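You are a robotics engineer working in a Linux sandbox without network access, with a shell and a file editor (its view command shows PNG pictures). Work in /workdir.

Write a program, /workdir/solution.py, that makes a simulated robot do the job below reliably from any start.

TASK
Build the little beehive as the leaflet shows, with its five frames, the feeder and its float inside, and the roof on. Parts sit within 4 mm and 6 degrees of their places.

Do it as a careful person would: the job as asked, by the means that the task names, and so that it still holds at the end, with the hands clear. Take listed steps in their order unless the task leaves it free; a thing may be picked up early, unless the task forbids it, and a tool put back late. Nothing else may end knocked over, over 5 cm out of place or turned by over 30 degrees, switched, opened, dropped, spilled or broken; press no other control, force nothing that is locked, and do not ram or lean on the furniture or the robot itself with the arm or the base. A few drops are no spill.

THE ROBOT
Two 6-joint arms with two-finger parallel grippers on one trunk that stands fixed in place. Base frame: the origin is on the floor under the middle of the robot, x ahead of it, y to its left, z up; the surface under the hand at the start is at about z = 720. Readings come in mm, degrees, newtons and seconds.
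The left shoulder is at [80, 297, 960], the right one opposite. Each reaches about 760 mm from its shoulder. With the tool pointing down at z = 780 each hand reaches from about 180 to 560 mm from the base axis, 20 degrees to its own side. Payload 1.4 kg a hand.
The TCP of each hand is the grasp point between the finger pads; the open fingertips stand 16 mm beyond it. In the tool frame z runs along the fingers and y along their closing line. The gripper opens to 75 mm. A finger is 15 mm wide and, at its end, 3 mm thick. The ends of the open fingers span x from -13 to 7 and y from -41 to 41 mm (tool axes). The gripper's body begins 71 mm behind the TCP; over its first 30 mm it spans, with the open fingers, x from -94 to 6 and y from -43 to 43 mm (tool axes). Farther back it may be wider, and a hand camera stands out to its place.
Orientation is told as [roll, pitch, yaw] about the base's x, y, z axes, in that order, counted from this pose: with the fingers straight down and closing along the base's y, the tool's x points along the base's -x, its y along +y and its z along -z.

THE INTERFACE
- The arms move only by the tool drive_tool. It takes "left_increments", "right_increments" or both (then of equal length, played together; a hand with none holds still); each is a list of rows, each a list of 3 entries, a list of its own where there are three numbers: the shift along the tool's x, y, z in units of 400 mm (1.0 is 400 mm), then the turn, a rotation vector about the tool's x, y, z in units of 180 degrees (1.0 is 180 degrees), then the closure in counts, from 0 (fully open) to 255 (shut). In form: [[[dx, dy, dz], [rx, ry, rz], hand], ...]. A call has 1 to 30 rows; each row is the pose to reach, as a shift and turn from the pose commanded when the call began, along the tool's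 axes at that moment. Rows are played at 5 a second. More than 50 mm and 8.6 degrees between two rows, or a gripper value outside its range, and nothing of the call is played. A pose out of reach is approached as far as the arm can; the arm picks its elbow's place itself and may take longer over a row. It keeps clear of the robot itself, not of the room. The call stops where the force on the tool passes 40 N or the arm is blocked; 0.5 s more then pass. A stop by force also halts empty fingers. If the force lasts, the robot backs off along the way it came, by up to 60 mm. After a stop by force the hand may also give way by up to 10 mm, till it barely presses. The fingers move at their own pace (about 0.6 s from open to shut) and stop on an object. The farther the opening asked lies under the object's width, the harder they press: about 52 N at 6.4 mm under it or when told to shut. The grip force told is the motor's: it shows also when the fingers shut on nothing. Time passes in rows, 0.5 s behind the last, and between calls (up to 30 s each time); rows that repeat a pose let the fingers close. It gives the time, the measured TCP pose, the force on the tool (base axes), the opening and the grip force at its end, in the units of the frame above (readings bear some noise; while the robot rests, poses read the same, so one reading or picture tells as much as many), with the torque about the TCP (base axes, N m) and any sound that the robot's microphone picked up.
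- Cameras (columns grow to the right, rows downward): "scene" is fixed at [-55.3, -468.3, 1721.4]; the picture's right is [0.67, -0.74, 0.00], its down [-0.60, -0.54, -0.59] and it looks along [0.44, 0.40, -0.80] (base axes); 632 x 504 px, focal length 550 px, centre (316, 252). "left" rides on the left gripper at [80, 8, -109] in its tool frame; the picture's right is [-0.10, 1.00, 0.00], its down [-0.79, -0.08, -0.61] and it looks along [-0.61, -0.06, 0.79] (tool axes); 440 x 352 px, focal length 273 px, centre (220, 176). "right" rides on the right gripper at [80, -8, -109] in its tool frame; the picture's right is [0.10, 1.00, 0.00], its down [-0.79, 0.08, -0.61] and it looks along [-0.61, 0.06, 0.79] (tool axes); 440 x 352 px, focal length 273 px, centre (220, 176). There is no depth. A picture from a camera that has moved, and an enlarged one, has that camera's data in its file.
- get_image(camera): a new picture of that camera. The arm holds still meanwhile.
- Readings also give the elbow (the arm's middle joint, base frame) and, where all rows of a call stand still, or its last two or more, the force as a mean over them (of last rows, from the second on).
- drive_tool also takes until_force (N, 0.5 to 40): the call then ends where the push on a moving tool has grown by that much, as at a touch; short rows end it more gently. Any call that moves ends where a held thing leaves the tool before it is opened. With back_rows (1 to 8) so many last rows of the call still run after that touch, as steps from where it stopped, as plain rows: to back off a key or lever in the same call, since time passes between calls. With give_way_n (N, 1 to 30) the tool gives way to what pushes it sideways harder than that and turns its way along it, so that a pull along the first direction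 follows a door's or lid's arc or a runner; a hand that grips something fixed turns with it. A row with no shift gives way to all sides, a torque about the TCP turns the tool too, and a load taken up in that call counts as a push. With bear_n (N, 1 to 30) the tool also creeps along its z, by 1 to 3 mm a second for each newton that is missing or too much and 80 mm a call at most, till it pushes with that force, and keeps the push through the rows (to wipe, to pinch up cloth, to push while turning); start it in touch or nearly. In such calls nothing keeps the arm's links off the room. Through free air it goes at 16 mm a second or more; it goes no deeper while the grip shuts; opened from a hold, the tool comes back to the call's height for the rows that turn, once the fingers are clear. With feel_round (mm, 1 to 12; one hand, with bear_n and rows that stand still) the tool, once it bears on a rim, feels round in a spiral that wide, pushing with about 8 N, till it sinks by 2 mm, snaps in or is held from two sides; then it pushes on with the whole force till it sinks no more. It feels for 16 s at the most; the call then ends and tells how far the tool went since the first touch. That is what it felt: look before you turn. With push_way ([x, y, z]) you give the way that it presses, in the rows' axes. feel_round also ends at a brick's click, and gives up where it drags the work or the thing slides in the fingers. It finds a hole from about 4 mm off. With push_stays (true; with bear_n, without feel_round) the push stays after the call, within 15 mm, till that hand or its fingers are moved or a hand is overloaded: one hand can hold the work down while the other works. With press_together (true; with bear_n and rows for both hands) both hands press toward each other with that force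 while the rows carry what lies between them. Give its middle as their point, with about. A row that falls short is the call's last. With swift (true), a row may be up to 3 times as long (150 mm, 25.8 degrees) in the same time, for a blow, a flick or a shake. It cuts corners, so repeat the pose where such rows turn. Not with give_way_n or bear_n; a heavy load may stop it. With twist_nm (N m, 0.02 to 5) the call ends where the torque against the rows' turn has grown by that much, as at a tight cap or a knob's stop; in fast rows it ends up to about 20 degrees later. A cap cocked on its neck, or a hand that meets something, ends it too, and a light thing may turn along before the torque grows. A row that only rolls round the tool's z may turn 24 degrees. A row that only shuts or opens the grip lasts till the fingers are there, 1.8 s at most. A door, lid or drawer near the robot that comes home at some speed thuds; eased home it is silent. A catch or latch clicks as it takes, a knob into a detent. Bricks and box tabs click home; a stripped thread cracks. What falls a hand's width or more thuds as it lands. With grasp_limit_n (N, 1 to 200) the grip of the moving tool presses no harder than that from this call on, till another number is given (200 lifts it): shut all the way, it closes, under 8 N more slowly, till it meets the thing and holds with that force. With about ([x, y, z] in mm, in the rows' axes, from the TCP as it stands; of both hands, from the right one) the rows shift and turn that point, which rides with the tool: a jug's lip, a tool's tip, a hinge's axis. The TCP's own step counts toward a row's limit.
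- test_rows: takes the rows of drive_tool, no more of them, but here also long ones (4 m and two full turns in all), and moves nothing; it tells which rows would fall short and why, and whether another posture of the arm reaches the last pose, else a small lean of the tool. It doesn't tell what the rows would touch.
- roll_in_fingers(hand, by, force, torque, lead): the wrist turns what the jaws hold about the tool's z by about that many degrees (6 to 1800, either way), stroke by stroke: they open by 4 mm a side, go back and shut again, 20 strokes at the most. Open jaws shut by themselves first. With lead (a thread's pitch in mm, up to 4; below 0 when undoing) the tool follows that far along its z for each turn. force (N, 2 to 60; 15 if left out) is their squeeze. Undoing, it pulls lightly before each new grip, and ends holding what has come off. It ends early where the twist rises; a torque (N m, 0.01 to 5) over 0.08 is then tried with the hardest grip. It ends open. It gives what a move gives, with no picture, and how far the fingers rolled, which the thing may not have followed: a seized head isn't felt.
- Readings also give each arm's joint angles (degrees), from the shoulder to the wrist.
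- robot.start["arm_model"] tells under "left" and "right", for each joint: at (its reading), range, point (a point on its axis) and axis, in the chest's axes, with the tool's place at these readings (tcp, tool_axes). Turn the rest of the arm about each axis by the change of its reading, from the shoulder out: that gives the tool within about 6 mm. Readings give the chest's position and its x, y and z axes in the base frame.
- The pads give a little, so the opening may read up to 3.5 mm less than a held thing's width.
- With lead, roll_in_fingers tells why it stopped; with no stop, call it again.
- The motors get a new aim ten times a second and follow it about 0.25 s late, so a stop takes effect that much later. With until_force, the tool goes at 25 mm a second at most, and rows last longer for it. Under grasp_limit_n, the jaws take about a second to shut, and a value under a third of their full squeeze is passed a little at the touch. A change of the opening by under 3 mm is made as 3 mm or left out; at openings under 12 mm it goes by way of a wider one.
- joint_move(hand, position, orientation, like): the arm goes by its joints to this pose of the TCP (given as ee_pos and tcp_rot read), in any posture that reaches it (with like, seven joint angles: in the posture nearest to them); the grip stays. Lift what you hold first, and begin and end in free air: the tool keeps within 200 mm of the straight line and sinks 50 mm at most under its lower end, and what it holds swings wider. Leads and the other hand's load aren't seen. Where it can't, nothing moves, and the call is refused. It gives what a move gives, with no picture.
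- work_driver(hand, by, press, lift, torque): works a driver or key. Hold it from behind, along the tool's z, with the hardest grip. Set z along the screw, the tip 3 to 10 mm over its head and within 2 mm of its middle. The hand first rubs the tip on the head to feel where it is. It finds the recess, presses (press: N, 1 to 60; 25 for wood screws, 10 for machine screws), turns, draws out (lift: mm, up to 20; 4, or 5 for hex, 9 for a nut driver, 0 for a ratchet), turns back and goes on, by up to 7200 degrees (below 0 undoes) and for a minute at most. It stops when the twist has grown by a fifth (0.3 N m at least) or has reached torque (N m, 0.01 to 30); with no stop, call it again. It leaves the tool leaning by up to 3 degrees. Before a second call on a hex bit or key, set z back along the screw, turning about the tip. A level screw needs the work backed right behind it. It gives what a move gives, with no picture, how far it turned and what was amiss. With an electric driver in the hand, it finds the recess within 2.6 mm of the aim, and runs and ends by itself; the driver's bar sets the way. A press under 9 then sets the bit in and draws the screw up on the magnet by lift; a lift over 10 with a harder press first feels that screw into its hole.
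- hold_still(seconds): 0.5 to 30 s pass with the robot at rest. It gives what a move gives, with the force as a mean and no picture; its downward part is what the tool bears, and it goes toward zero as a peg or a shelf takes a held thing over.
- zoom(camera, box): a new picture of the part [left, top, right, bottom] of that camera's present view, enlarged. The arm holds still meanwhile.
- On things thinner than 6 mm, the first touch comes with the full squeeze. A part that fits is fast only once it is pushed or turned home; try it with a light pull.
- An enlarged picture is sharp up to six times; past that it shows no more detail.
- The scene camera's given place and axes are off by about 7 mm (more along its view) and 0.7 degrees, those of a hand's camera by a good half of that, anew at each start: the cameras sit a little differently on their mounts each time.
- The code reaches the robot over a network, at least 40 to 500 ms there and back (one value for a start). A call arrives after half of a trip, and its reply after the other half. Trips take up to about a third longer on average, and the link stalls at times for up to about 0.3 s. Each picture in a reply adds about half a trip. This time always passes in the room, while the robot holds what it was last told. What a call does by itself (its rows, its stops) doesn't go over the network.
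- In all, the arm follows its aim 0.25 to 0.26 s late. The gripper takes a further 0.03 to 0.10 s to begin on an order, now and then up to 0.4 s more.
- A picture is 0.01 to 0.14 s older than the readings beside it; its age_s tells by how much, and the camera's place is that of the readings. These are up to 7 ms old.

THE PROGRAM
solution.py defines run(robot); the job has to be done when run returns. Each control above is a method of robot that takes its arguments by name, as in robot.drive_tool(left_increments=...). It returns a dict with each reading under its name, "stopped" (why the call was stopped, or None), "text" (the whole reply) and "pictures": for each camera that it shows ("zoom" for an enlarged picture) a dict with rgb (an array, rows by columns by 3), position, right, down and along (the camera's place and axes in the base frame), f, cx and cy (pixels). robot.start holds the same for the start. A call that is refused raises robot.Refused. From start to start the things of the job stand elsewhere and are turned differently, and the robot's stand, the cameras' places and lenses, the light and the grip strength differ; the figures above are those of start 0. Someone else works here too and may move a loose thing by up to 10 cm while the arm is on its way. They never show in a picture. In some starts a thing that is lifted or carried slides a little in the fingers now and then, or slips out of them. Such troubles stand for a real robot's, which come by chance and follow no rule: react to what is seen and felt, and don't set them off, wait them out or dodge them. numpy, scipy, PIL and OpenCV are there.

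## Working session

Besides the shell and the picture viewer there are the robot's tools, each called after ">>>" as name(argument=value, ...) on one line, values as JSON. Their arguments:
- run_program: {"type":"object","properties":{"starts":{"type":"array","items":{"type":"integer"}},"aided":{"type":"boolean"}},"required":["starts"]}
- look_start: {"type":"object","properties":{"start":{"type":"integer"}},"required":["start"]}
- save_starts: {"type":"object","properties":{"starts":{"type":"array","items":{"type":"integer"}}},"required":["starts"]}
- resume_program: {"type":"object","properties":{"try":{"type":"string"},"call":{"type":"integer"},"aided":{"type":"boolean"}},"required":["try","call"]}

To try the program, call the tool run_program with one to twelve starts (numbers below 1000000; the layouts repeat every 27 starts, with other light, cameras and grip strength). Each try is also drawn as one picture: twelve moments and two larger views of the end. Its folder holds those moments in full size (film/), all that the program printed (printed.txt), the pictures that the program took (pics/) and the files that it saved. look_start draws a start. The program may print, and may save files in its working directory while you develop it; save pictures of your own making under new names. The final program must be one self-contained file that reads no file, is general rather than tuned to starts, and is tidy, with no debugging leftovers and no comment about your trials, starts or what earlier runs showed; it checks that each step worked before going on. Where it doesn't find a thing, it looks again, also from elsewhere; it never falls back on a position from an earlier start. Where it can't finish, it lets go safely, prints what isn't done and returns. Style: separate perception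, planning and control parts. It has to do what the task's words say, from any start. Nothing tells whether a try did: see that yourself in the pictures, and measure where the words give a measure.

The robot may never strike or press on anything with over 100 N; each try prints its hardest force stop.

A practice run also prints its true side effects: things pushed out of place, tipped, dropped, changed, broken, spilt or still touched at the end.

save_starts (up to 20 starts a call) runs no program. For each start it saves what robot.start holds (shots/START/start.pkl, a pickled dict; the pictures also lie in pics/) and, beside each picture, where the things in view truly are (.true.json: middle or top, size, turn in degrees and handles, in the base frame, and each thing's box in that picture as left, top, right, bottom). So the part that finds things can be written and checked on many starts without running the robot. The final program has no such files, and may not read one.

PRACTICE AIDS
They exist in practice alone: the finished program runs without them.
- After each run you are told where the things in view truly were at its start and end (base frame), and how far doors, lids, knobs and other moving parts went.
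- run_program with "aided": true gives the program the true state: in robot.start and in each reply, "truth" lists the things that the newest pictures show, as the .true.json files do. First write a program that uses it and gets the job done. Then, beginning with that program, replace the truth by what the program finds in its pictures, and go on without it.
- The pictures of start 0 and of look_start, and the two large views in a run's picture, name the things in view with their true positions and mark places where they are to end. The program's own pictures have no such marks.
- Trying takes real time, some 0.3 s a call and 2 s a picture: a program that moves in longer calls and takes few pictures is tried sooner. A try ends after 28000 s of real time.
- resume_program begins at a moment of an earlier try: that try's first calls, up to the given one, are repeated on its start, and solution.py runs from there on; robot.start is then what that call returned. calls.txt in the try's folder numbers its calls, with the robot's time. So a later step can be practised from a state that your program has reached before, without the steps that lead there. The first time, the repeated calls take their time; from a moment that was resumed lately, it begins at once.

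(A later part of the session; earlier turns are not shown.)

```bash
cd /workdir; cat src/mc_build.py
```

```text
from mb_handle import *

# ======================================================================================
# Control 4: the job
# ======================================================================================


class Builder:
    def __init__(self, robot):
        self.belief = Belief(robot.start)
        self.eyes = Eyes(robot, self.belief)
        self.hands = {side: Hand(robot, self.belief, side) for side in SIDES}
        self.scout = Scout(self.belief, self.eyes, self.hands)
        self.handler = Handler(self.belief, self.eyes, self.scout)
        self.things, self.floor = self.belief.things, self.belief.things["floor"]
        self.placed = {}  # for each part in the hive: its place, the way round that it was set in
        self.homes = {}  # for each part taken: its parent and local pose when it last stood outside the hive
        self.failed = []  # the transfers that came to nothing in this step
        self.shunned = {step.name: [] for step in STEPS}

    # ---- setting a part in

    def target(self, step, pose):
        """Where a pose of the plan (hive axes) truly lies, given how the guides of this step sit in the hive."""
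        if not step.guides:
            return self.floor.pose @ pose
        plans = np.array([self.placed[name] for name in step.guides])
        actual = [inv(self.floor.pose) @ self.things[name].pose @ inv(plan) for name, plan in zip(step.guides, plans)]
        if len(actual) == 1:
            guided = actual[0] @ pose
            leeway = 0.5 * (step.name == "float")  # the float has room in the feeder to make up for some of the feeder's offset
            return self.floor.pose @ shift(0, leeway * (pose - guided)[1, 3], 0) @ guided
        lugs = np.array([[pose[0, 3], plan[1, 3], pose[2, 3]] for plan in plans])
        back, front = (moved(T, lug) - lug for T, lug in zip(actual, lugs))
        skew = np.arctan2(front[0] - back[0], lugs[0, 1] - lugs[1, 1]) / DEG
        return self.floor.pose @ shift(*(back + front) * (0.5, 0, 0.5)) @ pose @ turn("z", skew)

    def offset(self, step):
        """How far (mm, degrees) a part is from its place."""
        thing = self.things[step.name]
        if step.name not in self.placed or thing.lost or self.floor not in thing.line:
            return np.inf, np.inf
        place, middle = self.floor.pose @ self.placed[step.name], shift(*thing.shape.middle)
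        if step.name == "cork":
            return gap(place @ middle, thing.pose @ middle)[0], np.arccos(min(thing.pose[2, 2], 1)) / DEG
        distance, angle = gap(place @ middle, thing.pose @ middle)
        return distance, angle - 4 * (KIND[step.name] == "runner")  # a runner leans in its slot till the frames hang on it

    def plan(self, step):
        thing = self.things[step.name]
        spins = step.spins
        if self.floor in thing.line:
            spins = np.array([min(spins, key=lambda spin: gap(self.floor.pose @ step.entry @ spin, thing.pose)[1])])
        plan = plan_transfer(self.belief, thing, step.grips, self.floor.pose @ step.entry @ spins, np.zeros(len(spins)), step.stroke, self.failed)
        return plan, plan and spins[plan.target]

    def take(self, thing, plan, stage=None):
        """Has the other hand make way, and takes a thing as planned."""
        way = plan.way[::max(1, len(plan.way) // 8)] + plan.way[-1:]
        keep_off = [part for tool in way for part in arm_shapes(plan.side, tool, 40) + [(thing.shape, tool @ inv(plan.held))]]
        self.handler.clear_for(plan.side, keep_off, stage)
        if self.floor not in thing.line:
            self.homes[thing] = thing.parent, thing.local
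        self.failed.append(plan)
        self.handler.take(self.hands[plan.side], thing, plan)
        if stage is not None and self.handler.watcher is None:
            self.handler.clear_for(plan.side, keep_off, stage)

    def right_block(self, hand):
        """Pushes the top of the leaning block toward the wall with the shut fingertips, so that it drops home."""
        tips = inv(self.floor.pose) @ hand.pose @ shift(0, 0, 16)

        def at(y, z):
            return self.floor.pose @ shift(-tips[0, 3], y - tips[1, 3], z - tips[2, 3]) @ tips @ shift(0, 0, -16)

        hand.grip(0)
        hand.move((at(-115, 62), hand.SLOW))
        hand.learn(0.7)
        hand.move((at(-115, 60), hand.SLOW), (at(-113, 42), hand.SLOW), (at(-99, 42), hand.CREEP), (at(-108, 44), hand.CREEP),
                  (at(-112, 85), hand.SLOW), jolt=0.1)

    def check_place(self, hand, step, released):
        """Looks whether a part has come to rest in its seat, or where it was let go (hive axes)."""
        thing, play = self.things[step.name], spread(*PLAY[KIND[step.name]])
        parent = self.things[step.guides[0]] if len(step.guides) == 1 and step.name != "roof" else self.floor
        seat = self.target(step, self.placed[step.name])
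        seat = seat @ step_within(twist_of(inv(seat) @ self.floor.pose @ released), play)
        self.eyes.loosen(self.floor, 0.1)
        self.handler.refind(hand, thing, [(parent, inv(parent.pose) @ seat, play), (self.floor, released, spread(2, 3))], step.name == "float")
        log("placed", tw(inv(self.floor.pose @ self.placed[step.name]) @ thing.pose))

    def install(self, step):
        thing = self.things[step.name]
        plan, spin = self.plan(step)
        if plan is None:
            self.shunned[step.name].append(self.floor.pose)
            raise NoWay(f"no way to bring the {step.name} to its place")
        for name in self.placed:
            self.belief.loosen(self.things[name], 0.4 * spread(*PLAY[KIND[name]]))
        log("plan", step.name, plan.side, plan.grip)
        hand = self.hands[plan.side]
        berth = Berth(self.floor, lambda: self.target(step, step.entry) @ spin, step.stroke, step.rims, step.entry is step.place)
        moments = [lifted(berth.entry(), rim) for rim, _ in step.rims[:1]] + [berth.entry()]
        self.take(thing, plan, Stage(self.belief, plan.side, thing, plan.held, moments, step.grips.width))
        self.handler.set_down(hand, berth)
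        self.handler.let_go(hand, self.floor, 5 if KIND[step.name] in ("runner", "entrance block") else 10)
        self.placed[step.name], released = step.place @ spin, thing.local
        if step.name != "entrance block":
            return self.check_place(hand, step, released)
        for _ in range(3):
            self.right_block(hand)
            self.check_place(hand, step, released)
            if not 4 < self.offset(step)[1] < 35:
                return

    # ---- making room

    def set_aside(self, step, path):
        thing, grips = self.things[step.name], ROUGH_GRIPS[step.name]
        spots, costs = spots_aside(self.belief, step, path)
        plan = plan_transfer(self.belief, thing, grips, spots, costs, HOVER, self.failed)
        if plan is None:
            self.shunned[step.name].append(self.floor.pose)
            raise NoWay(f"no way to set the {step.name} aside")
        log("aside", step.name, plan.side, plan.grip, spots[plan.target][:2, 3])
        self.take(thing, plan)
        self.handler.set_on_bench(self.hands[plan.side], spots[plan.target], grips.opening - grips.width)
        self.failed.pop()

    def slide(self, step, path):
        """Slides the hive along a path to a step's site, with a new grip wherever the arm's reach ends."""
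        while len(path) > 1:
            plan = plan_slide(self.belief, path)
            if plan is None:
                self.shunned[step.name].append(path[-1])
                raise NoWay("no way to slide the hive")
            side, handle, grips, grasp, reach = plan
            hand = self.hands[side]
            self.handler.clear_for(side, ())
            self.handler.grasp(hand, handle, inv(handle.pose) @ self.floor.pose @ grasp, grips)
            grasp = inv(self.floor.pose) @ hand.pose
            hand.move(*((T @ grasp, (8, 2.5)) for T in path[1:reach]), jolt=0.1)
            self.handler.stand(self.floor, hand.pose @ inv(grasp), 0.6)
            for name in self.placed:
                self.belief.loosen(self.things[name], spread(*PLAY[KIND[name]]))
            hand.grip(grips.opening)
            hand.rise(HOVER)
            self.handler.sight(hand, self.floor)
            log("slid", handle.name, tw(inv(path[reach - 1]) @ self.floor.pose))
            path = path[reach - 1:]

    def is_easy(self, step):
        plan = self.plan(step)[0]
        return plan is not None and self.belief.arms[plan.side].slack(np.array(plan.way[-2:])).min() > 6

    def prepare(self, steps):
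        """Moves the hive and small parts as needed for the first of these steps and those after it."""
        if steps[0].name in (STEPS[0].name, "crown board") or not self.is_easy(steps[0]):
            path, aside = Sites(self.belief, self.shunned).choose(steps)
            log("site", len(path), np.r_[path[-1][:2, 3], yaw_of(path[-1])], [a.name for a in aside])
            for step in steps:
                if self.things[step.name] in aside:
                    self.set_aside(step, path)
            self.slide(steps[0], path)
            if steps[0].name in ROUGH_GRIPS and not self.is_easy(steps[0]):
                self.set_aside(steps[0], self.floor.pose[None])

    # ---- when something goes wrong

    def put_back(self, hand):
        """Returns the load to its rack, or to where it lay on the bench."""
        rack, local = self.homes[hand.load]
        if rack is None:
            return self.handler.set_on_bench(hand, local, 14)
        slot, depth = shift(0, local[1, 3], RACK_SEAT) @ turn("z", 180 * (local[0, 0] < 0)), rack.shape.bounds[1, 2] - RACK_SEAT
        self.handler.set_down(hand, Berth(rack, lambda: rack.pose @ slot, depth + 16, [(depth, 1)]))
        self.handler.let_go(hand, rack, 10)

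    def find_dropped(self, hand):
        """Looks for the load that has slipped out: in its place or caught above it, back in its rack, or on the bench below."""
        thing, hand.load = hand.load, None
        step, (rack, local) = STEP[thing.name], self.homes[thing]
        self.belief.attach(thing, None)
        hand.rise(20)
        spin = min(step.spins, key=lambda spin: gap(self.floor.pose @ step.place @ spin, thing.pose)[1])
        away = np.linalg.norm((thing.pose - self.floor.pose @ step.place)[:2, 3])
        guesses, dark = [], thing.name == "float" and away < 8
        if away < 130:
            self.placed[step.name] = step.place @ spin
            stops = [step.place] + [lifted(step.entry, rim) for rim, _ in step.rims or [(3, 0)]]
            guesses += [(self.floor, stop @ spin, spread(3, 3)) for stop in stops]
        if rack is not None:
            guesses += [(rack, local @ shift(0, 0, abs(tilt)) @ turn("y", tilt), spread(3, 3)) for tilt in (0, 6, -6)]
        elif not dark:
            guesses += [(None, on_table(*thing.pose[:2, 3], yaw_of(thing.pose)), self.eyes.NUDGE + self.eyes.LEVEL)]
        self.belief.put(thing, *guesses[0])
        self.handler.refind(hand, thing, guesses, dark)
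        log("NOTE refound", thing.name, thing.parent and thing.parent.name, tw(thing.local))

    def recover(self, trouble):
        """Leaves both hands empty and clear, and every part found."""
        for hand in self.hands.values():
            if hand.load is not None and not isinstance(trouble, Dropped):
                try:
                    self.put_back(hand)
                except Dropped:
                    self.find_dropped(hand)
            elif hand.load is not None:
                self.find_dropped(hand)
            elif hand.pose[2, 3] < TABLE + POST_TOP + 20:
                if hand.closure == 255 and hand.opening > 2:
                    hand.grip(hand.opening + 10)
                hand.rise(HOVER)
                hand.learn(1.0)

    # ---- the steps in their order

    def do(self, step):
        """Sets a part in, again and again if need be, till it is seen to sit in its place."""
        self.failed = []
        for attempt in range(7):
            distance, angle = self.offset(step)
            if distance < (step.within if attempt < 3 else 3.8) and angle < 4.8:
                return
            try:
                if self.floor not in self.things[step.name].line:
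                    self.prepare([later for later in STEPS[STEPS.index(step):] if self.floor not in self.things[later.name].line])
                self.install(step)
                self.failed.clear()
            except Lost:
                raise
            except Trouble as trouble:
                print(trouble)
                if isinstance(trouble, (Moved, Dropped, Blocked)):
                    del self.failed[-1:]
                self.scout.elbow_room += 20 * isinstance(trouble, Blocked)
                self.recover(trouble)
        distance, angle = self.offset(step)
        if distance > 6 or angle > 9:
            raise Trouble(f"the {step.name} isn't in its place")
        print(f"the {step.name} stays {distance:.1f} mm and {angle:.1f} degrees from its place")

    def build(self):
        self.scout.survey()
        for step in ORDER:
            self.do(step)

    def leave(self):
        """Leaves both hands empty and clear of the work, as far as that can be done."""
        for side, hand in self.hands.items():
            try:
                if hand.load is not None:
                    self.handler.lay_down(hand)
                hand.rise(HOVER)
                self.scout.park(side)
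            except Trouble as trouble:
                print(trouble)


def run(robot):
    builder = Builder(robot)
    try:
        builder.build()
        print("the hive is built")
    except Trouble as trouble:
        print(f"giving up, {trouble}; not done:", ", ".join(step.name for step in STEPS if builder.offset(step)[0] > 4))
    builder.leave()
```

```bash
cd /workdir; cat src/m1_base.py src/m2_shapes.py
```

```text
"""Builds the little beehive with two arms.

Parts of this file, in order: geometry, the kit's shapes, perception (belief, tracking, search),
planning, control, and the job itself. Units are mm, degrees (radians in twists) and seconds.
"""
import contextlib
import functools
import itertools

import cv2
import numpy as np
from scipy import linalg, sparse
from scipy.sparse import csgraph

# ======================================================================================
# Geometry: poses are 4x4 matrices, twists are (shift, rotation vector)
# ======================================================================================

TABLE = 720.0
SIDES = ("left", "right")
DEG = np.pi / 180


def step(twist):
    T = np.eye(4)
    T[:3, :3] = cv2.Rodrigues(np.array(twist[3:], float))[0]
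    T[:3, 3] = twist[:3]
    return T


def step_within(twist, limits):
    return step(np.clip(twist, -limits, limits))


def twist_of(T):
    R = T[:3, :3]
    axis = np.array([R[2, 1] - R[1, 2], R[0, 2] - R[2, 0], R[1, 0] - R[0, 1]]) / 2
    if np.trace(R) < 2.999:
        axis = cv2.Rodrigues(np.ascontiguousarray(R))[0].ravel()
    return np.r_[T[:3, 3], axis]


def shift(x=0.0, y=0.0, z=0.0):
    T = np.eye(4)
    T[:3, 3] = x, y, z
    return T


def turn(axis, degrees):
    """Turn about the axis 'x', 'y' or 'z'; an array of angles gives an array of poses."""
    i, j = {"x": (1, 2), "y": (2, 0), "z": (0, 1)}[axis]
    angle = np.asarray(degrees, float) * DEG
    T = np.tile(np.eye(4), angle.shape + (1, 1))
    T[..., i, i] = T[..., j, j] = np.cos(angle)
    T[..., j, i] = np.sin(angle)
    T[..., i, j] = -np.sin(angle)
    return T


def inv(T):
    out = np.eye(4)
    out[:3, :3] = T[:3, :3].T
    out[:3, 3] = -T[:3, 3] @ T[:3, :3]
    return out


def moved(T, points):
    return np.asarray(points, float) @ T[:3, :3].T + T[:3, 3]


def adjoint(T):
    """Takes a twist in the axes of T to one in the base frame."""
    R, (x, y, z) = T[:3, :3], T[:3, 3]
    A = np.zeros((6, 6))
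    A[:3, :3] = A[3:, 3:] = R
    A[:3, 3:] = np.array([[0, -z, y], [z, 0, -x], [-y, x, 0]]) @ R
    return A


def gap(A, B):
    """Distance (mm) and angle (degrees) between two poses."""
    twist = twist_of(inv(A) @ B)
    return np.linalg.norm(twist[:3]), np.linalg.norm(twist[3:]) / DEG


def between(A, B, mm, degrees):
    """Poses on the straight way from A (left out) to B, in steps of at most this size."""
    distance, angle = gap(A, B)
    count = max(1, int(np.ceil(max(distance / mm, angle / degrees))))
    twist = twist_of(inv(A) @ B)
    return [A @ step(twist * k / count) for k in range(1, count + 1)]


def yaw_of(T):
    return np.arctan2(T[1, 0], T[0, 0]) / DEG


def on_table(x, y, yaw=0.0):
    """A pose on the table; arrays give an array of poses."""
    T = turn("z", yaw)
    T[..., 0, 3], T[..., 1, 3], T[..., 2, 3] = x, y, TABLE
    return T


def lifted(T, height):
    return shift(0, 0, height) @ T


DOWN = turn("y", 180)


def pose_from_reading(position, rpy):
    return shift(*position) @ turn("z", rpy[2]) @ turn("y", rpy[1]) @ turn("x", rpy[0]) @ DOWN


# The arm: each joint as (offset from the one before, axis); the fingers lie beside the roll axis.
UPPER_ARM, FOREARM, ELBOW_OFFSET, WRIST, HAND, HAND_OFFSET = 264.0, 245.0, 60.0, 73.9, 166.5, 44.0
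JOINTS = (((0, 0, 0), "z"), ((20, 0, 0), "y"), ((0, 0, UPPER_ARM), "y"),
          ((-ELBOW_OFFSET, 0, FOREARM), "y"), ((0, 0, WRIST), "x"), ((0, 0, 0), "z"))
SHOULDER = {"left": np.array([60.0, 300.0, 960.0]), "right": np.array([60.0, -300.0, 960.0])}
JOINT_LOW = np.array([-110.0, -88.0, 26.0, -88.0, -88.0, -118.0])
JOINT_HIGH = np.array([110.0, 118.0, 175.0, 88.0, 88.0, 118.0])


def link_poses(base, angles):
    """The poses of the six links and, last, of the tool."""
    poses = [base]
    for (offset, axis), angle in zip(JOINTS, angles):
        poses.append(poses[-1] @ shift(*offset) @ turn(axis, angle))
    return poses[1:] + [poses[-1] @ shift(HAND_OFFSET, 0, HAND)]


def tool_at(side, angles):
    return link_poses(shift(*SHOULDER[side]), angles)[-1]


def joint_angles(side, tool):
    """Joint angles for one tool pose or many; the arm is stretched toward what is out of reach."""
    across, fingers, position = (np.moveaxis(tool[..., :3, k], -1, 0) for k in (0, 2, 3))
    x, y, z = (position[k] - HAND * fingers[k] - HAND_OFFSET * across[k] - SHOULDER[side][k] for k in range(3))
    pan = np.arctan2(y, x)
    cos, sin = np.cos(pan), np.sin(pan)
    swing = np.arcsin(np.clip(sin * fingers[0] - cos * fingers[1], -1, 1))
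    pitch = np.arctan2(cos * fingers[0] + sin * fingers[1], fingers[2]) % (2 * np.pi)
    out = np.hypot(x, y) - JOINTS[1][0][0] - WRIST * np.sin(pitch)
    up = z - WRIST * np.cos(pitch)
    lower = np.hypot(FOREARM, ELBOW_OFFSET)
    bend = np.arccos(np.clip((out ** 2 + up ** 2 - UPPER_ARM ** 2 - lower ** 2) / (2 * UPPER_ARM * lower), -1, 1))
    lift = np.arctan2(out, up) - np.arctan2(lower * np.sin(bend), UPPER_ARM + lower * np.cos(bend))
    elbow = bend + np.arctan2(ELBOW_OFFSET, FOREARM)
    radial, sideways = cos * across[0] + sin * across[1], cos * across[1] - sin * across[0]
    roll = np.arctan2(np.cos(swing) * sideways + np.sin(swing) * (np.sin(pitch) * radial + np.cos(pitch) * across[2]),
                      np.cos(pitch) * radial - np.sin(pitch) * across[2])
    return np.stack([pan, lift, elbow, pitch - lift - elbow, swing, roll], -1) / DEG


def slack(angles):
    """How many degrees the tightest joint has left; the elbow's last ones count half, as they add little reach."""
    return np.minimum((angles - JOINT_LOW) * [1, 1, 0.5, 1, 1, 1], JOINT_HIGH - angles).min(-1)
from m1_base import *

# ======================================================================================
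# Shapes of the kit and of the robot: unions of boxes. A part's origin is the middle of its
# foot, x runs along it, z is up. The hive's front is its -y side.
# ======================================================================================

# Colour of a top and of a side face as (red - green, blue - green, brightness), all logarithmic
# and counted from the table's colour, and the spread of the first two.
MATERIALS = {
    "table": ((0, 0, 0), (0, 0, -0.5), 0.045),
    "white": ((-0.04, 0.03, 0.33), (0, -0.02, -0.22), 0.05),
    "blue": ((-0.35, 0.34, -0.19), (-0.28, 0.30, -0.67), 0.08),
    "wood": ((0.31, -0.23, -0.35), (0.34, -0.28, -0.72), 0.06),
    "pine": ((0.15, -0.35, 0.07), (0.19, -0.39, -0.54), 0.065),
    "cork": ((0.21, -0.31, 0.0), (0.24, -0.35, -0.55), 0.065),
    "comb": ((0.33, -0.84, -1.0), (0.33, -0.84, -1.3), 0.16),
    "green": ((-0.52, -0.30, -0.26), (-0.49, -0.38, -1.04), 0.11),
    "felt": ((-0.26, -0.11, -0.41), (-0.25, -0.11, -0.56), 0.055),
    "red": ((0.74, -0.05, -0.25), (0.75, -0.09, -0.65), 0.11),
    "steel": ((-0.05, 0.08, 0.1), (0.10, -0.07, -0.7), 0.13),
    "paint": ((-0.05, 0.11, -0.6), (-0.05, 0.11, -1.1), 0.07),
    "robot": ((-0.05, 0.09, -0.8), (-0.05, 0.09, -1.1), 0.07),
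}
MATERIAL = {name: k for k, name in enumerate(MATERIALS)}
COLOUR = np.array([m[:2] for m in MATERIALS.values()], np.float32)
COLOUR_SPREAD = np.array([m[2] for m in MATERIALS.values()], np.float32)
SAMPLE_STEP = 1.5


class Shape:
    """Boxes, and samples of the edges that a camera can see on them."""

    def __init__(self, boxes, lines=None):
        corners = np.array([b[:3] for b in boxes], float)
        self.low, self.high = corners.min(2), corners.max(2)
        self.material = np.array([MATERIAL[b[3]] for b in boxes])
        self.bounds = np.array([self.low.min(0), self.high.max(0)])
        self.middle = self.bounds.mean(0)
        self.corners = np.array(list(itertools.product(*self.bounds.T)))
        runs = list(self._box_edges()) if lines is None else [self._line(*line) for line in lines]
        runs = [run for run in runs if len(run[0])]
        self.points = np.concatenate([run[0] for run in runs] + [np.zeros((0, 3))])
        self.along = np.concatenate([np.tile(run[1], (len(run[0]), 1)) for run in runs] + [np.zeros((0, 3))])
        self.edge = np.repeat(np.arange(len(runs)), [len(run[0]) for run in runs]).astype(int)

    @staticmethod
    def _line(a, b):
        a, b = np.array(a, float), np.array(b, float)
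        length = np.linalg.norm(b - a)
        count = max(1, round(length / SAMPLE_STEP))
        return a + np.outer((np.arange(count) + 0.5) / count, b - a), (b - a) / length

    def _box_edges(self):
        """The stretches of the boxes' edges where the surface of the union bends."""
        for low, high in zip(self.low, self.high):
            for axis, su, sv in itertools.product(range(3), (-1, 1), (-1, 1)):
                u, v = np.eye(3)[(axis + 1) % 3] * su, np.eye(3)[(axis + 2) % 3] * sv
                start = np.where(u + v > 0, high, low)
                points, along = self._line(start, np.where(np.arange(3) == axis, high, start))
                beside, other, across = (self.distance(points + 0.05 * d) <= 0 for d in (u - v, v - u, u + v))
                convex, concave = ~(beside | other | across), across & (beside != other)
                rounding = 0.15 * (u + v) * convex[:, None]
                yield (points - rounding)[convex | concave], along

    def distance(self, points):
        """Distance of points from the shape, below zero inside."""
        out = np.maximum(self.low - points[:, None], points[:, None] - self.high)
        return (np.linalg.norm(np.maximum(out, 0), axis=2) + np.minimum(out.max(2), 0)).min(1)


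def block(half_x, half_y, z, material):
    return [((-half_x, half_x), (-half_y, half_y), z, material)]


def mirrored(boxes, axes):
    for axis in axes:
        k = "xy".index(axis)
        boxes = boxes + [b[:k] + ((-b[k][0], -b[k][1]),) + b[k + 1:] for b in boxes]
    return boxes


def ring(radius, z, sides=24):
    rim = moved_ring(radius, z, sides)
    return list(zip(rim, np.roll(rim, 1, axis=0)))


def moved_ring(radius, z, sides):
    return turn("z", np.arange(sides) * 360 / sides)[:, :3] @ [radius, 0, z, 1]


def disc(radius, z, material):
    return [b for a in np.arange(9, 90, 12) * DEG for b in block(radius * np.cos(a), radius * np.sin(a), z, material)]


FLOOR_TOP, POST_TOP, WALL_HEIGHT = 14.7, 129.7, 115.0
END_WALL_X, LONG_WALL_Y, SLOT_Y = 106.3, 76.3, 12.05
LEDGE_TOP, SLOT_BOTTOM, NOTCH_BOTTOM, LUG_BOTTOM = 87.9, 78.2, 20.0, 85.5


def floor_boxes():
    z = (FLOOR_TOP, POST_TOP)
    post = [((101.3, 117), (71.3, 87), z, "wood"), ((95.4, 101.3), (81.7, 87), z, "wood"),
            ((111.7, 117), (65.4, 71.3), z, "wood"), ((95.4, 100.7), (65.4, 70.7), z, "wood")]
    holder = [((40.6, 47.9), (-101, -83.5), (FLOOR_TOP, 30.3), "wood"),
              ((34.3, 40.6), (-101, -95.9), (FLOOR_TOP, 30.3), "wood")]
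    landing = [((-70, 70), (-125.2, -87), (0, FLOOR_TOP), "wood")]
    return block(117, 87, (0, FLOOR_TOP), "wood") + landing + mirrored(post, "xy") + mirrored(holder, "x")


def long_wall_boxes(material):
    z = (67.9, LEDGE_TOP)
    ledge = [((-92.5, 92.5), (-9.9, -5), z, "pine"), ((-92.5, 92.5), (-18, -14.2), z, "pine"),
             ((-90.7, 90.7), (-14.2, -9.9), (z[0], SLOT_BOTTOM), "pine")]
    return block(99, 5, (0, WALL_HEIGHT), material) + ledge + mirrored([((90.7, 92.5), (-14.2, -9.9), z, "pine")], "x")


def runner_boxes():
    teeth = [((max(-90, x - 7.2), min(90, x + 7.2)), (-1.9, 1.9), (NOTCH_BOTTOM, 30), "steel") for x in range(-90, 91, 30)]
    return block(90, 1.9, (0, NOTCH_BOTTOM), "steel") + teeth


SHAPES = {
    "floor": Shape(floor_boxes()),
    "end wall": Shape(block(69, 5, (0, WALL_HEIGHT), "white")),
    "back wall": Shape(long_wall_boxes("white")),
    "front wall": Shape(long_wall_boxes("blue")),
    "entrance block": Shape(block(40, 6, (8.6, 30), "red") + mirrored([((10.2, 40), (-6, 6), (0, 8.6), "red")], "x")),
    "runner": Shape(runner_boxes()),
    "frame": Shape(block(69, 7, (LUG_BOTTOM, 93), "pine") + block(49, 1.5, (6, LUG_BOTTOM), "comb") + block(49, 7, (-0.5, 6), "pine")
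                   + mirrored([((49, 55), (-10, 10), (-0.5, 84.6), "pine")], "x")),
    "feeder": Shape(block(52, 8, (0, 4), "green") + mirrored([((-54.3, 54.3), (8, 11), (0, 92.8), "green")], "y")
                    + mirrored([((52, 54.3), (-8, 8), (0, 92.8), "green"), ((54.3, 69), (-7, 7), (LUG_BOTTOM, 92.8), "green")], "x")),
    "float": Shape(block(48, 6, (0, 12), "pine")),
    "crown board": Shape(block(116, 86, (5.2, 11.2), "pine") + mirrored([((43.2, 56.8), (-60, 60), (11.2, 28), "wood")], "x")),
    "cork": Shape(disc(17, (11, 24), "cork") + disc(12, (0, 11), "cork"), ring(16.8, 23.9) + ring(16.8, 11.3)),
    "roof": Shape(block(127, 97, (0, 48.5), "felt") + block(90, 9, (48.5, 68), "wood")),
    "wall rack": Shape([((-113, 113), (-13.7, 141.3), (0, 35.5), "wood")]),
    "runner rack": Shape([((-104, 104), (-10.5, 44), (0, 17.5), "wood")]),
    "frame rack": Shape([((-69, 69), (-220.4, 18.7), (0, 17.3), "wood")]),
}

# How far a part strays in its seat (standard deviations: mm along, and degrees about, its axes).
PLAY = {
    "end wall": ((1.2, 0.3, 0.1), (0.25, 0.1, 0.2)), "back wall": ((1.2, 0.3, 0.1), (0.25, 0.1, 0.2)),
    "front wall": ((1.2, 0.3, 0.1), (0.25, 0.1, 0.2)), "entrance block": ((0.5, 0.9, 0.1), (0.5, 0.1, 0.8)),
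    "runner": ((0.4, 0.15, 0.15), (0.7, 0.1, 0.1)), "frame": ((1.4, 0.6, 0.2), (0.4, 0.1, 0.5)),
    "feeder": ((1.4, 0.6, 0.2), (0.4, 0.1, 0.5)), "float": ((2.5, 1.2, 1), (0.5, 0.5, 1)),
    "crown board": ((1, 1, 0.2), (0.1, 0.1, 0.5)), "cork": ((0.7, 0.7, 0.5), (0.5, 0.5, 0.5)), "roof": ((2, 2, 0.5), (0.2, 0.2, 1)),
}

# What stands in each rack: name, kind and the place of its slot.
RACKS = {
    "wall rack": [("back wall", "back wall", 0), ("front wall", "front wall", 53.1),
                  ("end wall 1", "end wall", 90.3), ("end wall 2", "end wall", 127.4)],
    "runner rack": [("runner 1", "runner", 0), ("runner 2", "runner", 33)],
    "frame rack": [(f"frame {k + 1}", "frame", -40.05 * k) for k in range(5)] + [("feeder", "feeder", -200.25)],
}
RACK_SEAT = 8.0
# Counted from the runner rack: the bench's front edge, its ends, and the space that is left to the leaflet and the props.
BENCH_FRONT, BENCH_ENDS = -250.0, (-925.0, 565.0)
BACKDROP = Shape([((125 + 0.45 * z, 600), (-560, 60), (z, z + 50), "table") for z in range(0, 300, 50)]
                 + [((230, 600), (-900, -560), (0, 300), "table")], [])
SMALL = ("entrance block", "float", "cork")
LOOSE = ("floor", "roof", "crown board") + SMALL
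KIND = {name: kind for slots in RACKS.values() for name, kind, _ in slots} | {name: name for name in LOOSE}


def finger_thickness(height):
    return 3.2 + 0.21 * height if height < 28 else min(30.0, 9.1 + 0.5 * (height - 28))


def finger_shape(sign):
    """A finger in tool axes, counted from its pad: a stack of boxes, with its straight edges as lines."""
    heights = (0, 2, 4, 7, 10, 14, 18, 23, 28, 35, 43, 52, 61, 75, 87)
    boxes = [((-6.5 - 0.95 * (a + b) / 2 if b <= 61 else -94, 6.5), (0, sign * finger_thickness((a + b) / 2)),
              (16 - b, 16 - a), "robot") for a, b in zip(heights, heights[1:])]
    return Shape(boxes, [])


FINGERS = {sign: finger_shape(sign) for sign in (-1, 1)}
PALM = Shape([((-94, 9), (-44, 44), (-105, -62), "robot"), ((-80, -8), (-36, 36), (-200, -105), "robot"),
              ((-150, -80), (-36, 36), (-200, -130), "robot"), ((-14, 72), (-10, 10), (-136, -116), "robot"),
              ((68, 102), (-24, 24), (-138, -103), "robot")], [])
LINKS = {1: Shape([((-40, 40), (-45, 45), (-45, UPPER_ARM + 40), "robot")], []),
         2: Shape([((-100, 35), (-45, 45), (-40, 60), "robot"), ((-92, -28), (-36, 36), (60, FOREARM + 35), "robot")], []),
         3: Shape([((-45, 45), (-45, 45), (-35, WRIST + 35), "robot")], [])}
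PLATFORM_FRONT = 163.0
PLATFORM_BOX = [((-80, PLATFORM_FRONT), (-428, 428), (796, 859), "paint")]
PLATFORM = Shape(PLATFORM_BOX, [])
PLATFORM_EDGE = Shape(PLATFORM_BOX, [((PLATFORM_FRONT, -400, 858.9), (PLATFORM_FRONT, 400, 858.9))])
POSTS = Shape([((-72, -18), (-27, 27), (860, 1500), "robot")] + mirrored([((10, 110), (250, 350), (860, 1000), "robot")], "y"), [])
TRUNK = [(PLATFORM, np.eye(4)), (POSTS, np.eye(4))]


def hand_shapes(tool, opening):
    return [(PALM, tool)] + [(FINGERS[sign], tool @ shift(0, sign * opening / 2, 0)) for sign in (-1, 1)]
```

```bash
cd /workdir; cat src/m7_steps.py src/m9_hand.py src/ma_scout.py
```

```text
from m6_plan import *

# ======================================================================================
# Planning 2: the leaflet's steps, and which hand takes a part how
# ======================================================================================


class Grips:
    """Ways to hold a thing, as tool poses in its axes, each with a cost in degrees of slack.

    With a skew the open hand comes in rolled and turned by that much, and the thing yields as the fingers shut.
    With slant the hand comes and leaves along its fingers, else from straight above.
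    """

    def __init__(self, width, opening, spots, offsets=(0,), yaws=(0, 180), leans=(-20, -10, 0, 8, 16, 24, 32, 40),
                 rolls=(0,), turns=(0,), slant=False):
        self.width, self.opening, self.shut, self.slant = width, opening, width - 1.4, slant
        ways = list(itertools.product(spots, offsets, yaws, leans, itertools.product(rolls, turns)))
        tips = DOWN @ shift(0, 0, -16)
        self.held = np.array([spot @ shift(offset) @ turn("z", yaw) @ turn("y", -lean) @ tips for spot, offset, yaw, lean, _ in ways])
        self.open = np.array([spot @ shift(offset) @ turn("z", yaw + skew[1]) @ turn("x", skew[0]) @ turn("y", -lean) @ tips
                              for spot, offset, yaw, lean, skew in ways])
        self.costs = np.array([0.06 * abs(offset) + 0.05 * abs(lean) + 0.4 * abs(skew[0]) + 0.2 * abs(skew[1]) for _, offset, _, lean, skew in ways])

    def back(self, tool, distance):
        return tool @ shift(0, 0, -distance) if self.slant else lifted(tool, distance)


class Step:
    """A part, its place in the hive's axes, and its way in.

    The part comes down from stroke above its entry, where it is let go. Rims are the heights above the entry
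    at which it meets a narrow opening, each with how exactly it must stand there; guides are the parts that make up
    that opening. A part that ends farther from its place than within is set in again.
    """

    def __init__(self, name, grips, place, stroke, rims, guides=(), entry=None, spins=(0, 180), within=3.3):
        self.name, self.grips, self.place, self.stroke, self.rims, self.guides = name, grips, place, stroke, rims, guides
        self.entry, self.spins, self.within = place if entry is None else entry, turn("z", spins), within

    def fitting(self):
        """For each spin and grip: whether the hand has room in the hive as built so far."""
        built = [(SHAPES["floor"], np.eye(4))] + [(SHAPES[KIND[step.name]], step.place) for step in STEPS[:STEPS.index(self)]]
        hand = hand_points(self.grips.shut)
        return np.array([[clearance(moved(self.entry @ spin @ tool, hand), built, 2) > -0.8 for tool in self.grips.held] for spin in self.spins])


def leaflet():
    across, back = turn("z", 90), turn("z", 180)
    end_wall = Grips(10, 28, [shift(0, 0, 95)], (0, -20, 20))
    long_wall = Grips(10, 28, [shift(0, 0, 96)], (0, -25, 25, -50, 50))
    steps = [Step(f"end wall {k + 1}", end_wall, shift(x, 0, FLOOR_TOP) @ across, 125, [(WALL_HEIGHT, 1)])
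             for k, x in enumerate((END_WALL_X, -END_WALL_X))]
    steps += [Step("back wall", long_wall, shift(0, LONG_WALL_Y, FLOOR_TOP), 125, [(WALL_HEIGHT, 1)], spins=[0], within=2.0),
              Step("front wall", long_wall, shift(0, -LONG_WALL_Y, FLOOR_TOP) @ back, 125, [(WALL_HEIGHT, 1)], spins=[0], within=2.0)]
    # There is no room for a finger between block and wall, so the block goes in leaning and rights itself.
    steps += [Step("entrance block", Grips(12, 32, [shift(0, 0, 21)], (0, -15, 15), leans=range(-32, 33, 8)), shift(0, -88.4, FLOOR_TOP),
                   25, [(6, 0.6)], entry=shift(0, -87.2, 26.8) @ turn("x", 26))]
    runner = Grips(3.8, 20, [shift(0, 0, 24)], (0, -30, 30), leans=(-16, -8, 0, 8, 16, 24, 32))
    for k, (wall, y) in enumerate((("back wall", LONG_WALL_Y - SLOT_Y), ("front wall", SLOT_Y - LONG_WALL_Y))):
        steps += [Step(f"runner {k + 1}", runner, shift(0, y, FLOOR_TOP + SLOT_BOTTOM), 47, [(LEDGE_TOP - SLOT_BOTTOM, 1)], [wall])]
    runners, hung = ("runner 1", "runner 2"), FLOOR_TOP + SLOT_BOTTOM + NOTCH_BOTTOM - LUG_BOTTOM
    hanging = [(FLOOR_TOP + LEDGE_TOP - hung, 2), (10, 1)]
    frame = Grips(14, 26, [shift(0, 0, 83)], (0, -15, 15))
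    steps += [Step(f"frame {k + 1}", frame, shift(30 * k - 75, 0, hung) @ across, 114, hanging, runners) for k in range(5)]
    steps += [Step("feeder", Grips(22, 34, [shift(0, 0, 80)], (0, -15, 15)), shift(75, 0, hung) @ across, 114, hanging, runners),
              Step("float", Grips(12, 32, [shift(0, 0, 6.5)], (0, -20, 20), leans=range(-32, 33, 8)), shift(75, 0, hung + 4) @ across,
                   28, [], ["feeder"], entry=shift(75, 0, hung + 90) @ across)]
    battens = [shift(x, 0, 16) @ across for x in (-50, 50)]
    steps += [Step("crown board", Grips(13.6, 34, battens, (0, -20, 20, -40, 40)), shift(0, 0, POST_TOP - 5), 20, [(5, 1)], within=2.2),
              Step("cork", Grips(34, 50, [shift(0, 0, 15.5)], yaws=range(0, 360, 30), leans=range(-24, 33, 8)), shift(0, 0, POST_TOP - 4.2),
                   40, [(10, 1)], ["crown board"], spins=range(0, 360, 90)),
              Step("roof", Grips(18, 38, [shift(0, 0, 54)]), shift(0, 0, 112.5), 52, [(23, 1.5)], ["crown board"])]
    return steps


STEPS = leaflet()
STEP = {step.name: step for step in STEPS}
# What hangs in the hive is checked again before the crown board covers it, and so is the board before the roof does.
ORDER = STEPS[:-3] + STEPS[7:-1] + [STEP["crown board"], STEP["roof"]]
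HOVER, LEAST_SLACK = 40.0, 2.0
SWAY = 45.0  # the hand needs room this far along a leaning part's axis, at the same height, to push the part upright

# Grips that need only bring a part to a better spot on the bench.
ROUGH_GRIPS = {
    "entrance block": Grips(12, 38, [shift(0, 0, 16)], (0, -28, 28), leans=range(-30, 31, 15), rolls=(0, -12, 12, -24, 24), turns=(0, -25, 25), slant=True),
    "float": Grips(12, 34, [shift(0, 0, 6.5)], (0, -20, 20, -38, 38), leans=range(-30, 31, 15), rolls=(0, -10, 10, -18, 18), turns=(0, -25, 25), slant=True),
    "cork": Grips(34, 48, [shift(0, 0, 14)], yaws=range(0, 360, 15), leans=range(-32, 41, 8), rolls=(0, -10, 10), slant=True),
    "crown board": Grips(13.6, 30, [shift(x, 0, z) @ turn("z", 90) for x in (-50, 50) for z in (17, 21)], (0, -45, 45), leans=(0, 20, 35),
                         rolls=(0, -13, 13, -26, 26), turns=(0, -15, 15)),
    "roof": Grips(18, 38, [shift(0, 0, z) for z in (55, 59)], leans=(0, 20, 35), rolls=(0, -10, 10, -20, 20), turns=(0, -15, 15)),
}


def slack_over(arm, tools, rise):
    """The slack that an arm has both at these tool poses and so far above them."""
    return np.minimum(arm.slack(tools), arm.slack(lifted(tools, rise)))


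def slack_at(arm, entries, grasps, stroke):
    """The slack that an arm has both at a part's entry and at the start of its stroke."""
    return np.minimum(arm.slack(entries @ grasps), arm.slack(entries @ shift(0, 0, stroke) @ grasps))


def ease(slack):
    """How easy a move is; slack beyond a dozen degrees adds little."""
    return np.minimum(slack, 12 + 0.2 * (slack - 12))


def grasps_at_hand(belief, thing, grips, gone=()):
    """For each hand that reaches the thing as it lies: which of the grips it can take, their slack and their cost."""
    for side, arm in belief.arms.items():
        tools = thing.pose @ grips.open
        slack = np.minimum(arm.slack(tools), arm.slack(grips.back(tools, HOVER)))
        cramped = thing.parent is not None and arm.slack(lifted(tools, thing.shape.bounds[1, 2] + 15)) < LEAST_SLACK
        space = Space(belief, side, grips.opening, ignore=gone).alone()
        ranked = [k for k in np.argsort(grips.costs - ease(slack)) if slack[k] > LEAST_SLACK]
        clear = (k for k in ranked if all(space.room(grips.back(tools[k], distance), 3) > 1.2 for distance in (0, HOVER, HOVER / 2)))
        free = list(itertools.islice(clear, 200))
        if free:
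            yield side, np.array(free), slack[free], (grips.costs + 2.0 * cramped)[free]


class Transfer:
    """A hand, its grip of a part, how it steps aside in lifting, which target it goes to, and the tool's way there."""

    def __init__(self, side, grips, grip, sidestep, target, way):
        self.side, self.grips, self.grip, self.sidestep, self.target, self.way = side, grips, grip, sidestep, target, way
        self.open, self.held = grips.open[grip], grips.held[grip]


def sidestep_for(belief, thing):
    """The least shift that takes a part, raised a little, out from under the platform."""
    skin = moved(lifted(thing.pose, 10), SKIN[thing.shape])
    others = [(other.shape, other.pose) for other in belief.known() if other is not thing]
    for far, bearing in itertools.product((0, 20, 40, 60, 85), (0, 45, -45, 90, -90)):
        offset = far * np.array([np.cos(bearing * DEG), np.sin(bearing * DEG), 0])
        if clearance(skin + offset + [0, 0, 90], TRUNK, 12) > 10 and (not far or clearance(skin + offset, others, 8) > 6):
            return shift(*offset)
    return np.eye(4)


def way_off(tool):
    """How the opened fingers are drawn off a part."""
    back = tool @ shift(0, 0, -10)
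    return back, lifted(back, HOVER - 10)


def has_room(belief, side, thing, grips, goal, sway):
    """Whether the hand fits where it lets a part go, if only just in the hive, and can leave."""
    tight = Space(belief, side, grips.shut, ignore=belief.family(thing)).alone()
    wide = Space(belief, side, grips.opening, ignore=belief.family(thing) + belief.family(belief.things["floor"])).alone()
    return all(tight.room(tool, 3) > -1.3 and all(wide.room(T, 6) > 4 for T in (lifted(tool, 5), *way_off(tool)))
               for tool in [goal] + [shift(*sway) @ goal] * bool(np.abs(sway).max() > 5))


def plan_transfer(belief, thing, grips, targets, target_costs, stroke, failed):
    """The easiest way to bring a thing down onto one of these poses (base frame), unlike the failed ones; or None."""
    options = []
    for side, free, slack, costs in grasps_at_hand(belief, thing, grips):
        for plan in failed:
            costs = costs + [6.0 * (plan.side == side and gap(plan.open, grips.open[grip])[1] < 13) for grip in free]
        both = np.minimum(slack, slack_at(belief.arms[side], targets[:, None], grips.held[free], stroke))
        merit = np.where(both > LEAST_SLACK, ease(both) - costs - target_costs[:, None], -np.inf)
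        options += [(merit[target, k], side, free[k], target) for target in range(len(targets))
                    for k in np.argsort(-merit[target])[:max(3, 200 // len(targets))] if merit[target, k] > -np.inf]
    sidestep = sidestep_for(belief, thing)
    for _, side, grip, target in sorted(options, key=lambda option: -option[0])[:500]:
        start, goal = thing.pose @ grips.open[grip], targets[target] @ grips.held[grip]
        raised, hover = sidestep @ grips.back(start, HOVER), targets[target] @ shift(0, 0, stroke) @ grips.held[grip]
        if belief.arms[side].slack(raised) > 0 and has_room(belief, side, thing, grips, goal, SWAY * targets[target, :2, 2]):
            way = Space(belief, side, grips.width, thing, grips.held[grip]).alone().route(raised, hover)
            if way is not None:
                return Transfer(side, grips, grip, sidestep, target, [start, raised] + way + [goal])
    return None
from m8_site import *

# ======================================================================================
# Control 1: one arm
# ======================================================================================


class Trouble(Exception):
    """A step didn't go as planned."""


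class NoWay(Trouble):
    """An arm can't get where it should."""


class Blocked(NoWay):
    """The robot has kept one arm from coming nearer to the other."""


class Lost(Trouble):
    """A thing doesn't show, wherever it is looked for."""


class Dropped(Trouble):
    """A part has slipped out of the fingers."""


class Hand:
    """Moves one arm by true poses of its tool and keeps the belief up with it."""

    FAST, SLOW, CREEP = (45.0, 8.0), (14.0, 3.0), (3.0, 0.8)

    def __init__(self, robot, belief, side):
        self.robot, self.belief, self.side, self.model = robot, belief, side, belief.arms[side]
        self.command = self.model.reading
        self.closure, self.load, self.hold = 0, None, 0.0
        self.last_miss = np.zeros(6)

    @property
    def pose(self):
        return self.model.pose

    @property
    def opening(self):
        return self.model.opening

    def space(self):
        return Space(self.belief, self.side, self.opening, self.load, self.load and inv(self.load.local))

    def _play(self, commands, slow, jolt, **options):
        """Plays commanded poses; returns why the robot stopped, if it did."""
        for first in range(0, len(commands), 30):
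            chunk = commands[first:first + 30]
            twists = [twist_of(inv(self.command) @ T) for T in chunk]
            rows = [[(t[:3] / 400).tolist(), (t[3:] / np.pi).tolist(), self.closure] for t in twists]
            try:
                reply = self.robot.drive_tool(**{self.side + "_increments": rows}, **options)
            except self.robot.Refused as refusal:
                raise Trouble(f"a move was refused: {refusal}") from refusal
            reading, stopped = tool_reading(reply, self.side), reply["stopped"]
            blocked = "meet the other arm" in reply["text"]
            if not stopped and (blocked or ("bear_n" not in options and gap(reading, chunk[-1])[0] > 22)):
                stopped = "it fell short"
            passed = [reading] if stopped else chunk[:-1] + [reading]
            self.belief.arm_moved(self.side, passed, reply[self.side + "_grip_width"], slow and not stopped, jolt)
            self.command = reading if stopped else chunk[-1]
            if self.load is not None and self.opening < max(self.hold - 3, self.hold / 2):
                raise Dropped(f"the {self.load.name} has slipped out of the fingers")
            if blocked:
                raise Blocked(f"the other arm is in the {self.side} hand's way")
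            if stopped:
                return stopped
        return None

    def move(self, *legs, jolt=0.0, **options):
        """Goes straight to each of these poses in turn; a leg is a pose and a pace."""
        commands, last = [self.command], self.pose
        for goal, pace in legs:
            for T in between(last, goal, 25, 5):
                commands += between(commands[-1], self.model.command_for(T), *pace)
            last = goal
        return self._play(commands[1:], True, jolt, **options)

    def lower(self, tool):
        """Comes down to a pose from above, ending at a touch if the way is long; tells whether it got there."""
        guard = {"until_force": 12} if self.pose[2, 3] - tool[2, 3] > 14 else {}
        stopped = self.move((lifted(tool, 7), self.SLOW), (tool, self.CREEP), **guard)
        return not stopped and self.pose[2, 3] - tool[2, 3] < 10

    def learn(self, share):
        """After a move in free air: counts later rows from nearer to where the arm came to rest, the more so where it sticks."""
        miss = twist_of(inv(self.command) @ self.model.reading)
        stuck = miss * self.last_miss > 0.6 * self.last_miss ** 2
        self.command, self.last_miss = self.command @ step(np.where(stuck, max(share, 0.7), share) * miss), miss

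    def grip(self, opening, **options):
        closure = int(round(255 * (1 - np.clip(opening, 0, 75) / 75)))
        if closure != self.closure:
            self.closure = closure
            self._play([self.command] * 3, True, 0.05, **options)
        return self.opening

    def bear(self, force, feel=None):
        """Creeps straight down till it pushes with this force; with feel (mm) it seeks an opening that far around."""
        options, before = {} if feel is None else {"feel_round": feel}, self.model.reading[:3, 3]
        way = self.command[:3, :3].T @ (self.model.command_for(lifted(self.pose, -30))[:3, 3] - before)
        command = self.command.copy()
        if not self._play([self.command] * (1 if feel else 5), True, 0.1, bear_n=force, push_way=(way / np.linalg.norm(way)).tolist(), **options):
            command[:3, 3] = self.model.reading[:3, 3] - [0, 0, force / 2]
            self.command = command

    def rise(self, height):
        """Goes straight up, as far as the arm reaches."""
        self.move((highest(self.model, self.pose, self.pose[2, 3] + height), self.SLOW), jolt=0.1)

    def travel(self, goal):
        way = self.space().route(self.pose, goal, persistent=True)
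        if way is None:
            raise NoWay(f"no clear way for the {self.side} hand")
        rows, last = [], self.command
        commands = [self.model.command_for(T) for T in way]
        for command, following in zip(commands, commands[1:] + [None]):
            if following is None or (np.array(gap(last, following)) > self.FAST).any():
                rows += between(last, command, *self.FAST)
                last = command
        stopped = self._play(rows, False, 0.0)
        if stopped:
            raise Trouble(f"the {self.side} hand didn't get where it was sent: {stopped}")
        self.learn(0.4)
from m9_hand import *

# ======================================================================================
# Control 2: moving the cameras, to find things and to learn the arms' errors
# ======================================================================================


def other_side(side):
    return SIDES[side == "left"]


def bearing_from(side, target):
    return np.arctan2(*(target - SHOULDER[side])[1::-1]) / DEG


class Scout:
    # Spots (x, y) of the bench that the left hand searches; the right hand takes their mirror images.
    LOOKOUTS = ((420, 350), (430, 680), (400, 60), (240, 400), (240, 80), (520, 200))

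    def __init__(self, belief, eyes, hands):
        self.belief, self.eyes, self.hands = belief, eyes, hands
        self.elbow_room = Space.ARM_GAP + 17

    def park(self, side):
        if self.hands[side].load is None and gap(self.hands[side].pose, PARKED[side])[0] > 30:
            self.hands[side].travel(PARKED[side])

    def _go_to_first(self, side, tools, keep_off=()):
        """Takes a hand to the first of these poses that is well clear, also of some more shapes; tells whether there was one."""
        hand = self.hands[side]
        space, tries = hand.space(), 0
        for tool in tools:
            points = space.points(tool)
            clear = clearance(points, space.fixed, 30) >= 30 and clearance(points, keep_off, self.elbow_room) >= self.elbow_room
            if tries < 12 and clear and space.room(tool) > 17:
                if tool is hand.pose:
                    return True
                tries += 1
                if space.route(hand.pose, tool):
                    with contextlib.suppress(Blocked):
                        hand.travel(tool)
                        return True
        return False

    def turn_to(self, side, target, distance, elevation, bearing=None):
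        """Points a hand's camera at a place; tells whether it could."""
        return self._go_to_first(side, viewpoints(self.belief, side, target, distance, elevation, bearing)[:150])

    def search(self, camera, wanted, around=None):
        """Takes a picture, corrects the belief by it, and searches it for those of the wanted things that are lost."""
        picture = self.eyes.take(camera, around)
        self.eyes.explain([picture])
        for thing in wanted:
            if thing.lost:
                self.eyes.find(picture, thing)

    def confirm(self, thing, side=None, elevation=60, aside=0):
        """Looks at a thing from near by; a loose thing that doesn't show there is lost again."""
        side = side or SIDES[int(thing.middle[1] < 0)]
        distance = 300 if thing.name in SMALL else 380
        if self.turn_to(side, thing.middle, distance, elevation, bearing_from(side, thing.middle) + aside):
            picture = self.eyes.take(side)
            if self.belief.family(thing) == [self.belief.things["floor"]]:
                self.eyes.settle_front(picture, thing)
            if self.eyes.explain([picture], [thing]).denies(self.belief.family(thing)):
                self.belief.lose(thing)
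                self.eyes.find(picture, thing)

    def locate(self, wanted):
        """Searches for lost things: with the fixed camera, then with the hands' cameras from ever other places."""
        unsure = [thing for thing in wanted if thing.lost]
        free = [side for side in SIDES if self.hands[side].load is None]
        for side in free:
            self.park(side)
        views = [("scene", None, 0)] + [(side, np.array([x, y * (1 if side == "left" else -1), TABLE + 20.0]), aside)
                                        for aside in (0, 60, -60) for x, y in self.LOOKOUTS for side in free]
        for camera, spot, aside in views:
            if spot is None or self.turn_to(camera, spot, 400, 62, bearing_from(camera, spot) + aside):
                self.search(camera, unsure)
            for thing in list(unsure):
                if not thing.lost:
                    self.confirm(thing, None if len(free) == 2 else free[0])
                    if not thing.lost:
                        unsure.remove(thing)
            if not unsure:
                return
        raise Lost("can't find: " + ", ".join(thing.name for thing in unsure))

    def survey(self):
        """Finds everything, then looks from more sides till both arms' errors are well known."""
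        things = self.belief.things
        for stage in STAGES:
            self.locate([things[name] for name in stage])
        for side, rack in (("left", "wall rack"), ("right", "frame rack")):
            self.park(other_side(side))
            for name, elevation, aside in (("floor", 70, 60), (rack, 50, -50), ("floor", 45, -30)):
                self.confirm(things[name], side, elevation, aside)
        self.park("right")
        self.eyes.measure_platform()

    def watch(self, side, stage, keep_off):
        """Sets a hand where its camera best sees a part go in, out of the way of these shapes; else parks it."""
        hand = self.hands[side]
        hand.grip(75)
        tools = viewpoints(self.belief, side, stage.middle, 400, 35)
        for corner in HAND_CORNERS[::3]:
            places = (tools @ np.r_[corner, 1])[:, :3]
            apart = [shape.distance(moved(inv(T), places)) for shape, T in keep_off + hand.space().other_arm]
            tools = tools[np.min(apart, axis=0) > self.elbow_room]
        tools = list(tools[::max(1, len(tools) // 160)])
        ratings = [stage.vagueness((tool @ hand.model.mount)[:3, 3]) for tool in tools]
        uv, depth = self.eyes.picture_from(side, self.eyes.lenses[side]).project(stage.middle)
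        if 300 < depth < 560 and np.abs(uv - (220, 100)).max() < 65:
            tools, ratings = tools + [hand.pose], ratings + [0.8 * stage.vagueness(hand.model.camera.pose[:3, 3])]
        if self._go_to_first(side, [tools[k] for k in np.argsort(ratings)], keep_off):
            log("watch", side, "%.2f best %.2f scene %.2f" % (stage.vagueness(hand.model.camera.pose[:3, 3]), min(ratings), stage.vagueness(self.belief.cameras["scene"].pose[:3, 3])))
            return True
        self.park(side)
        return False
```

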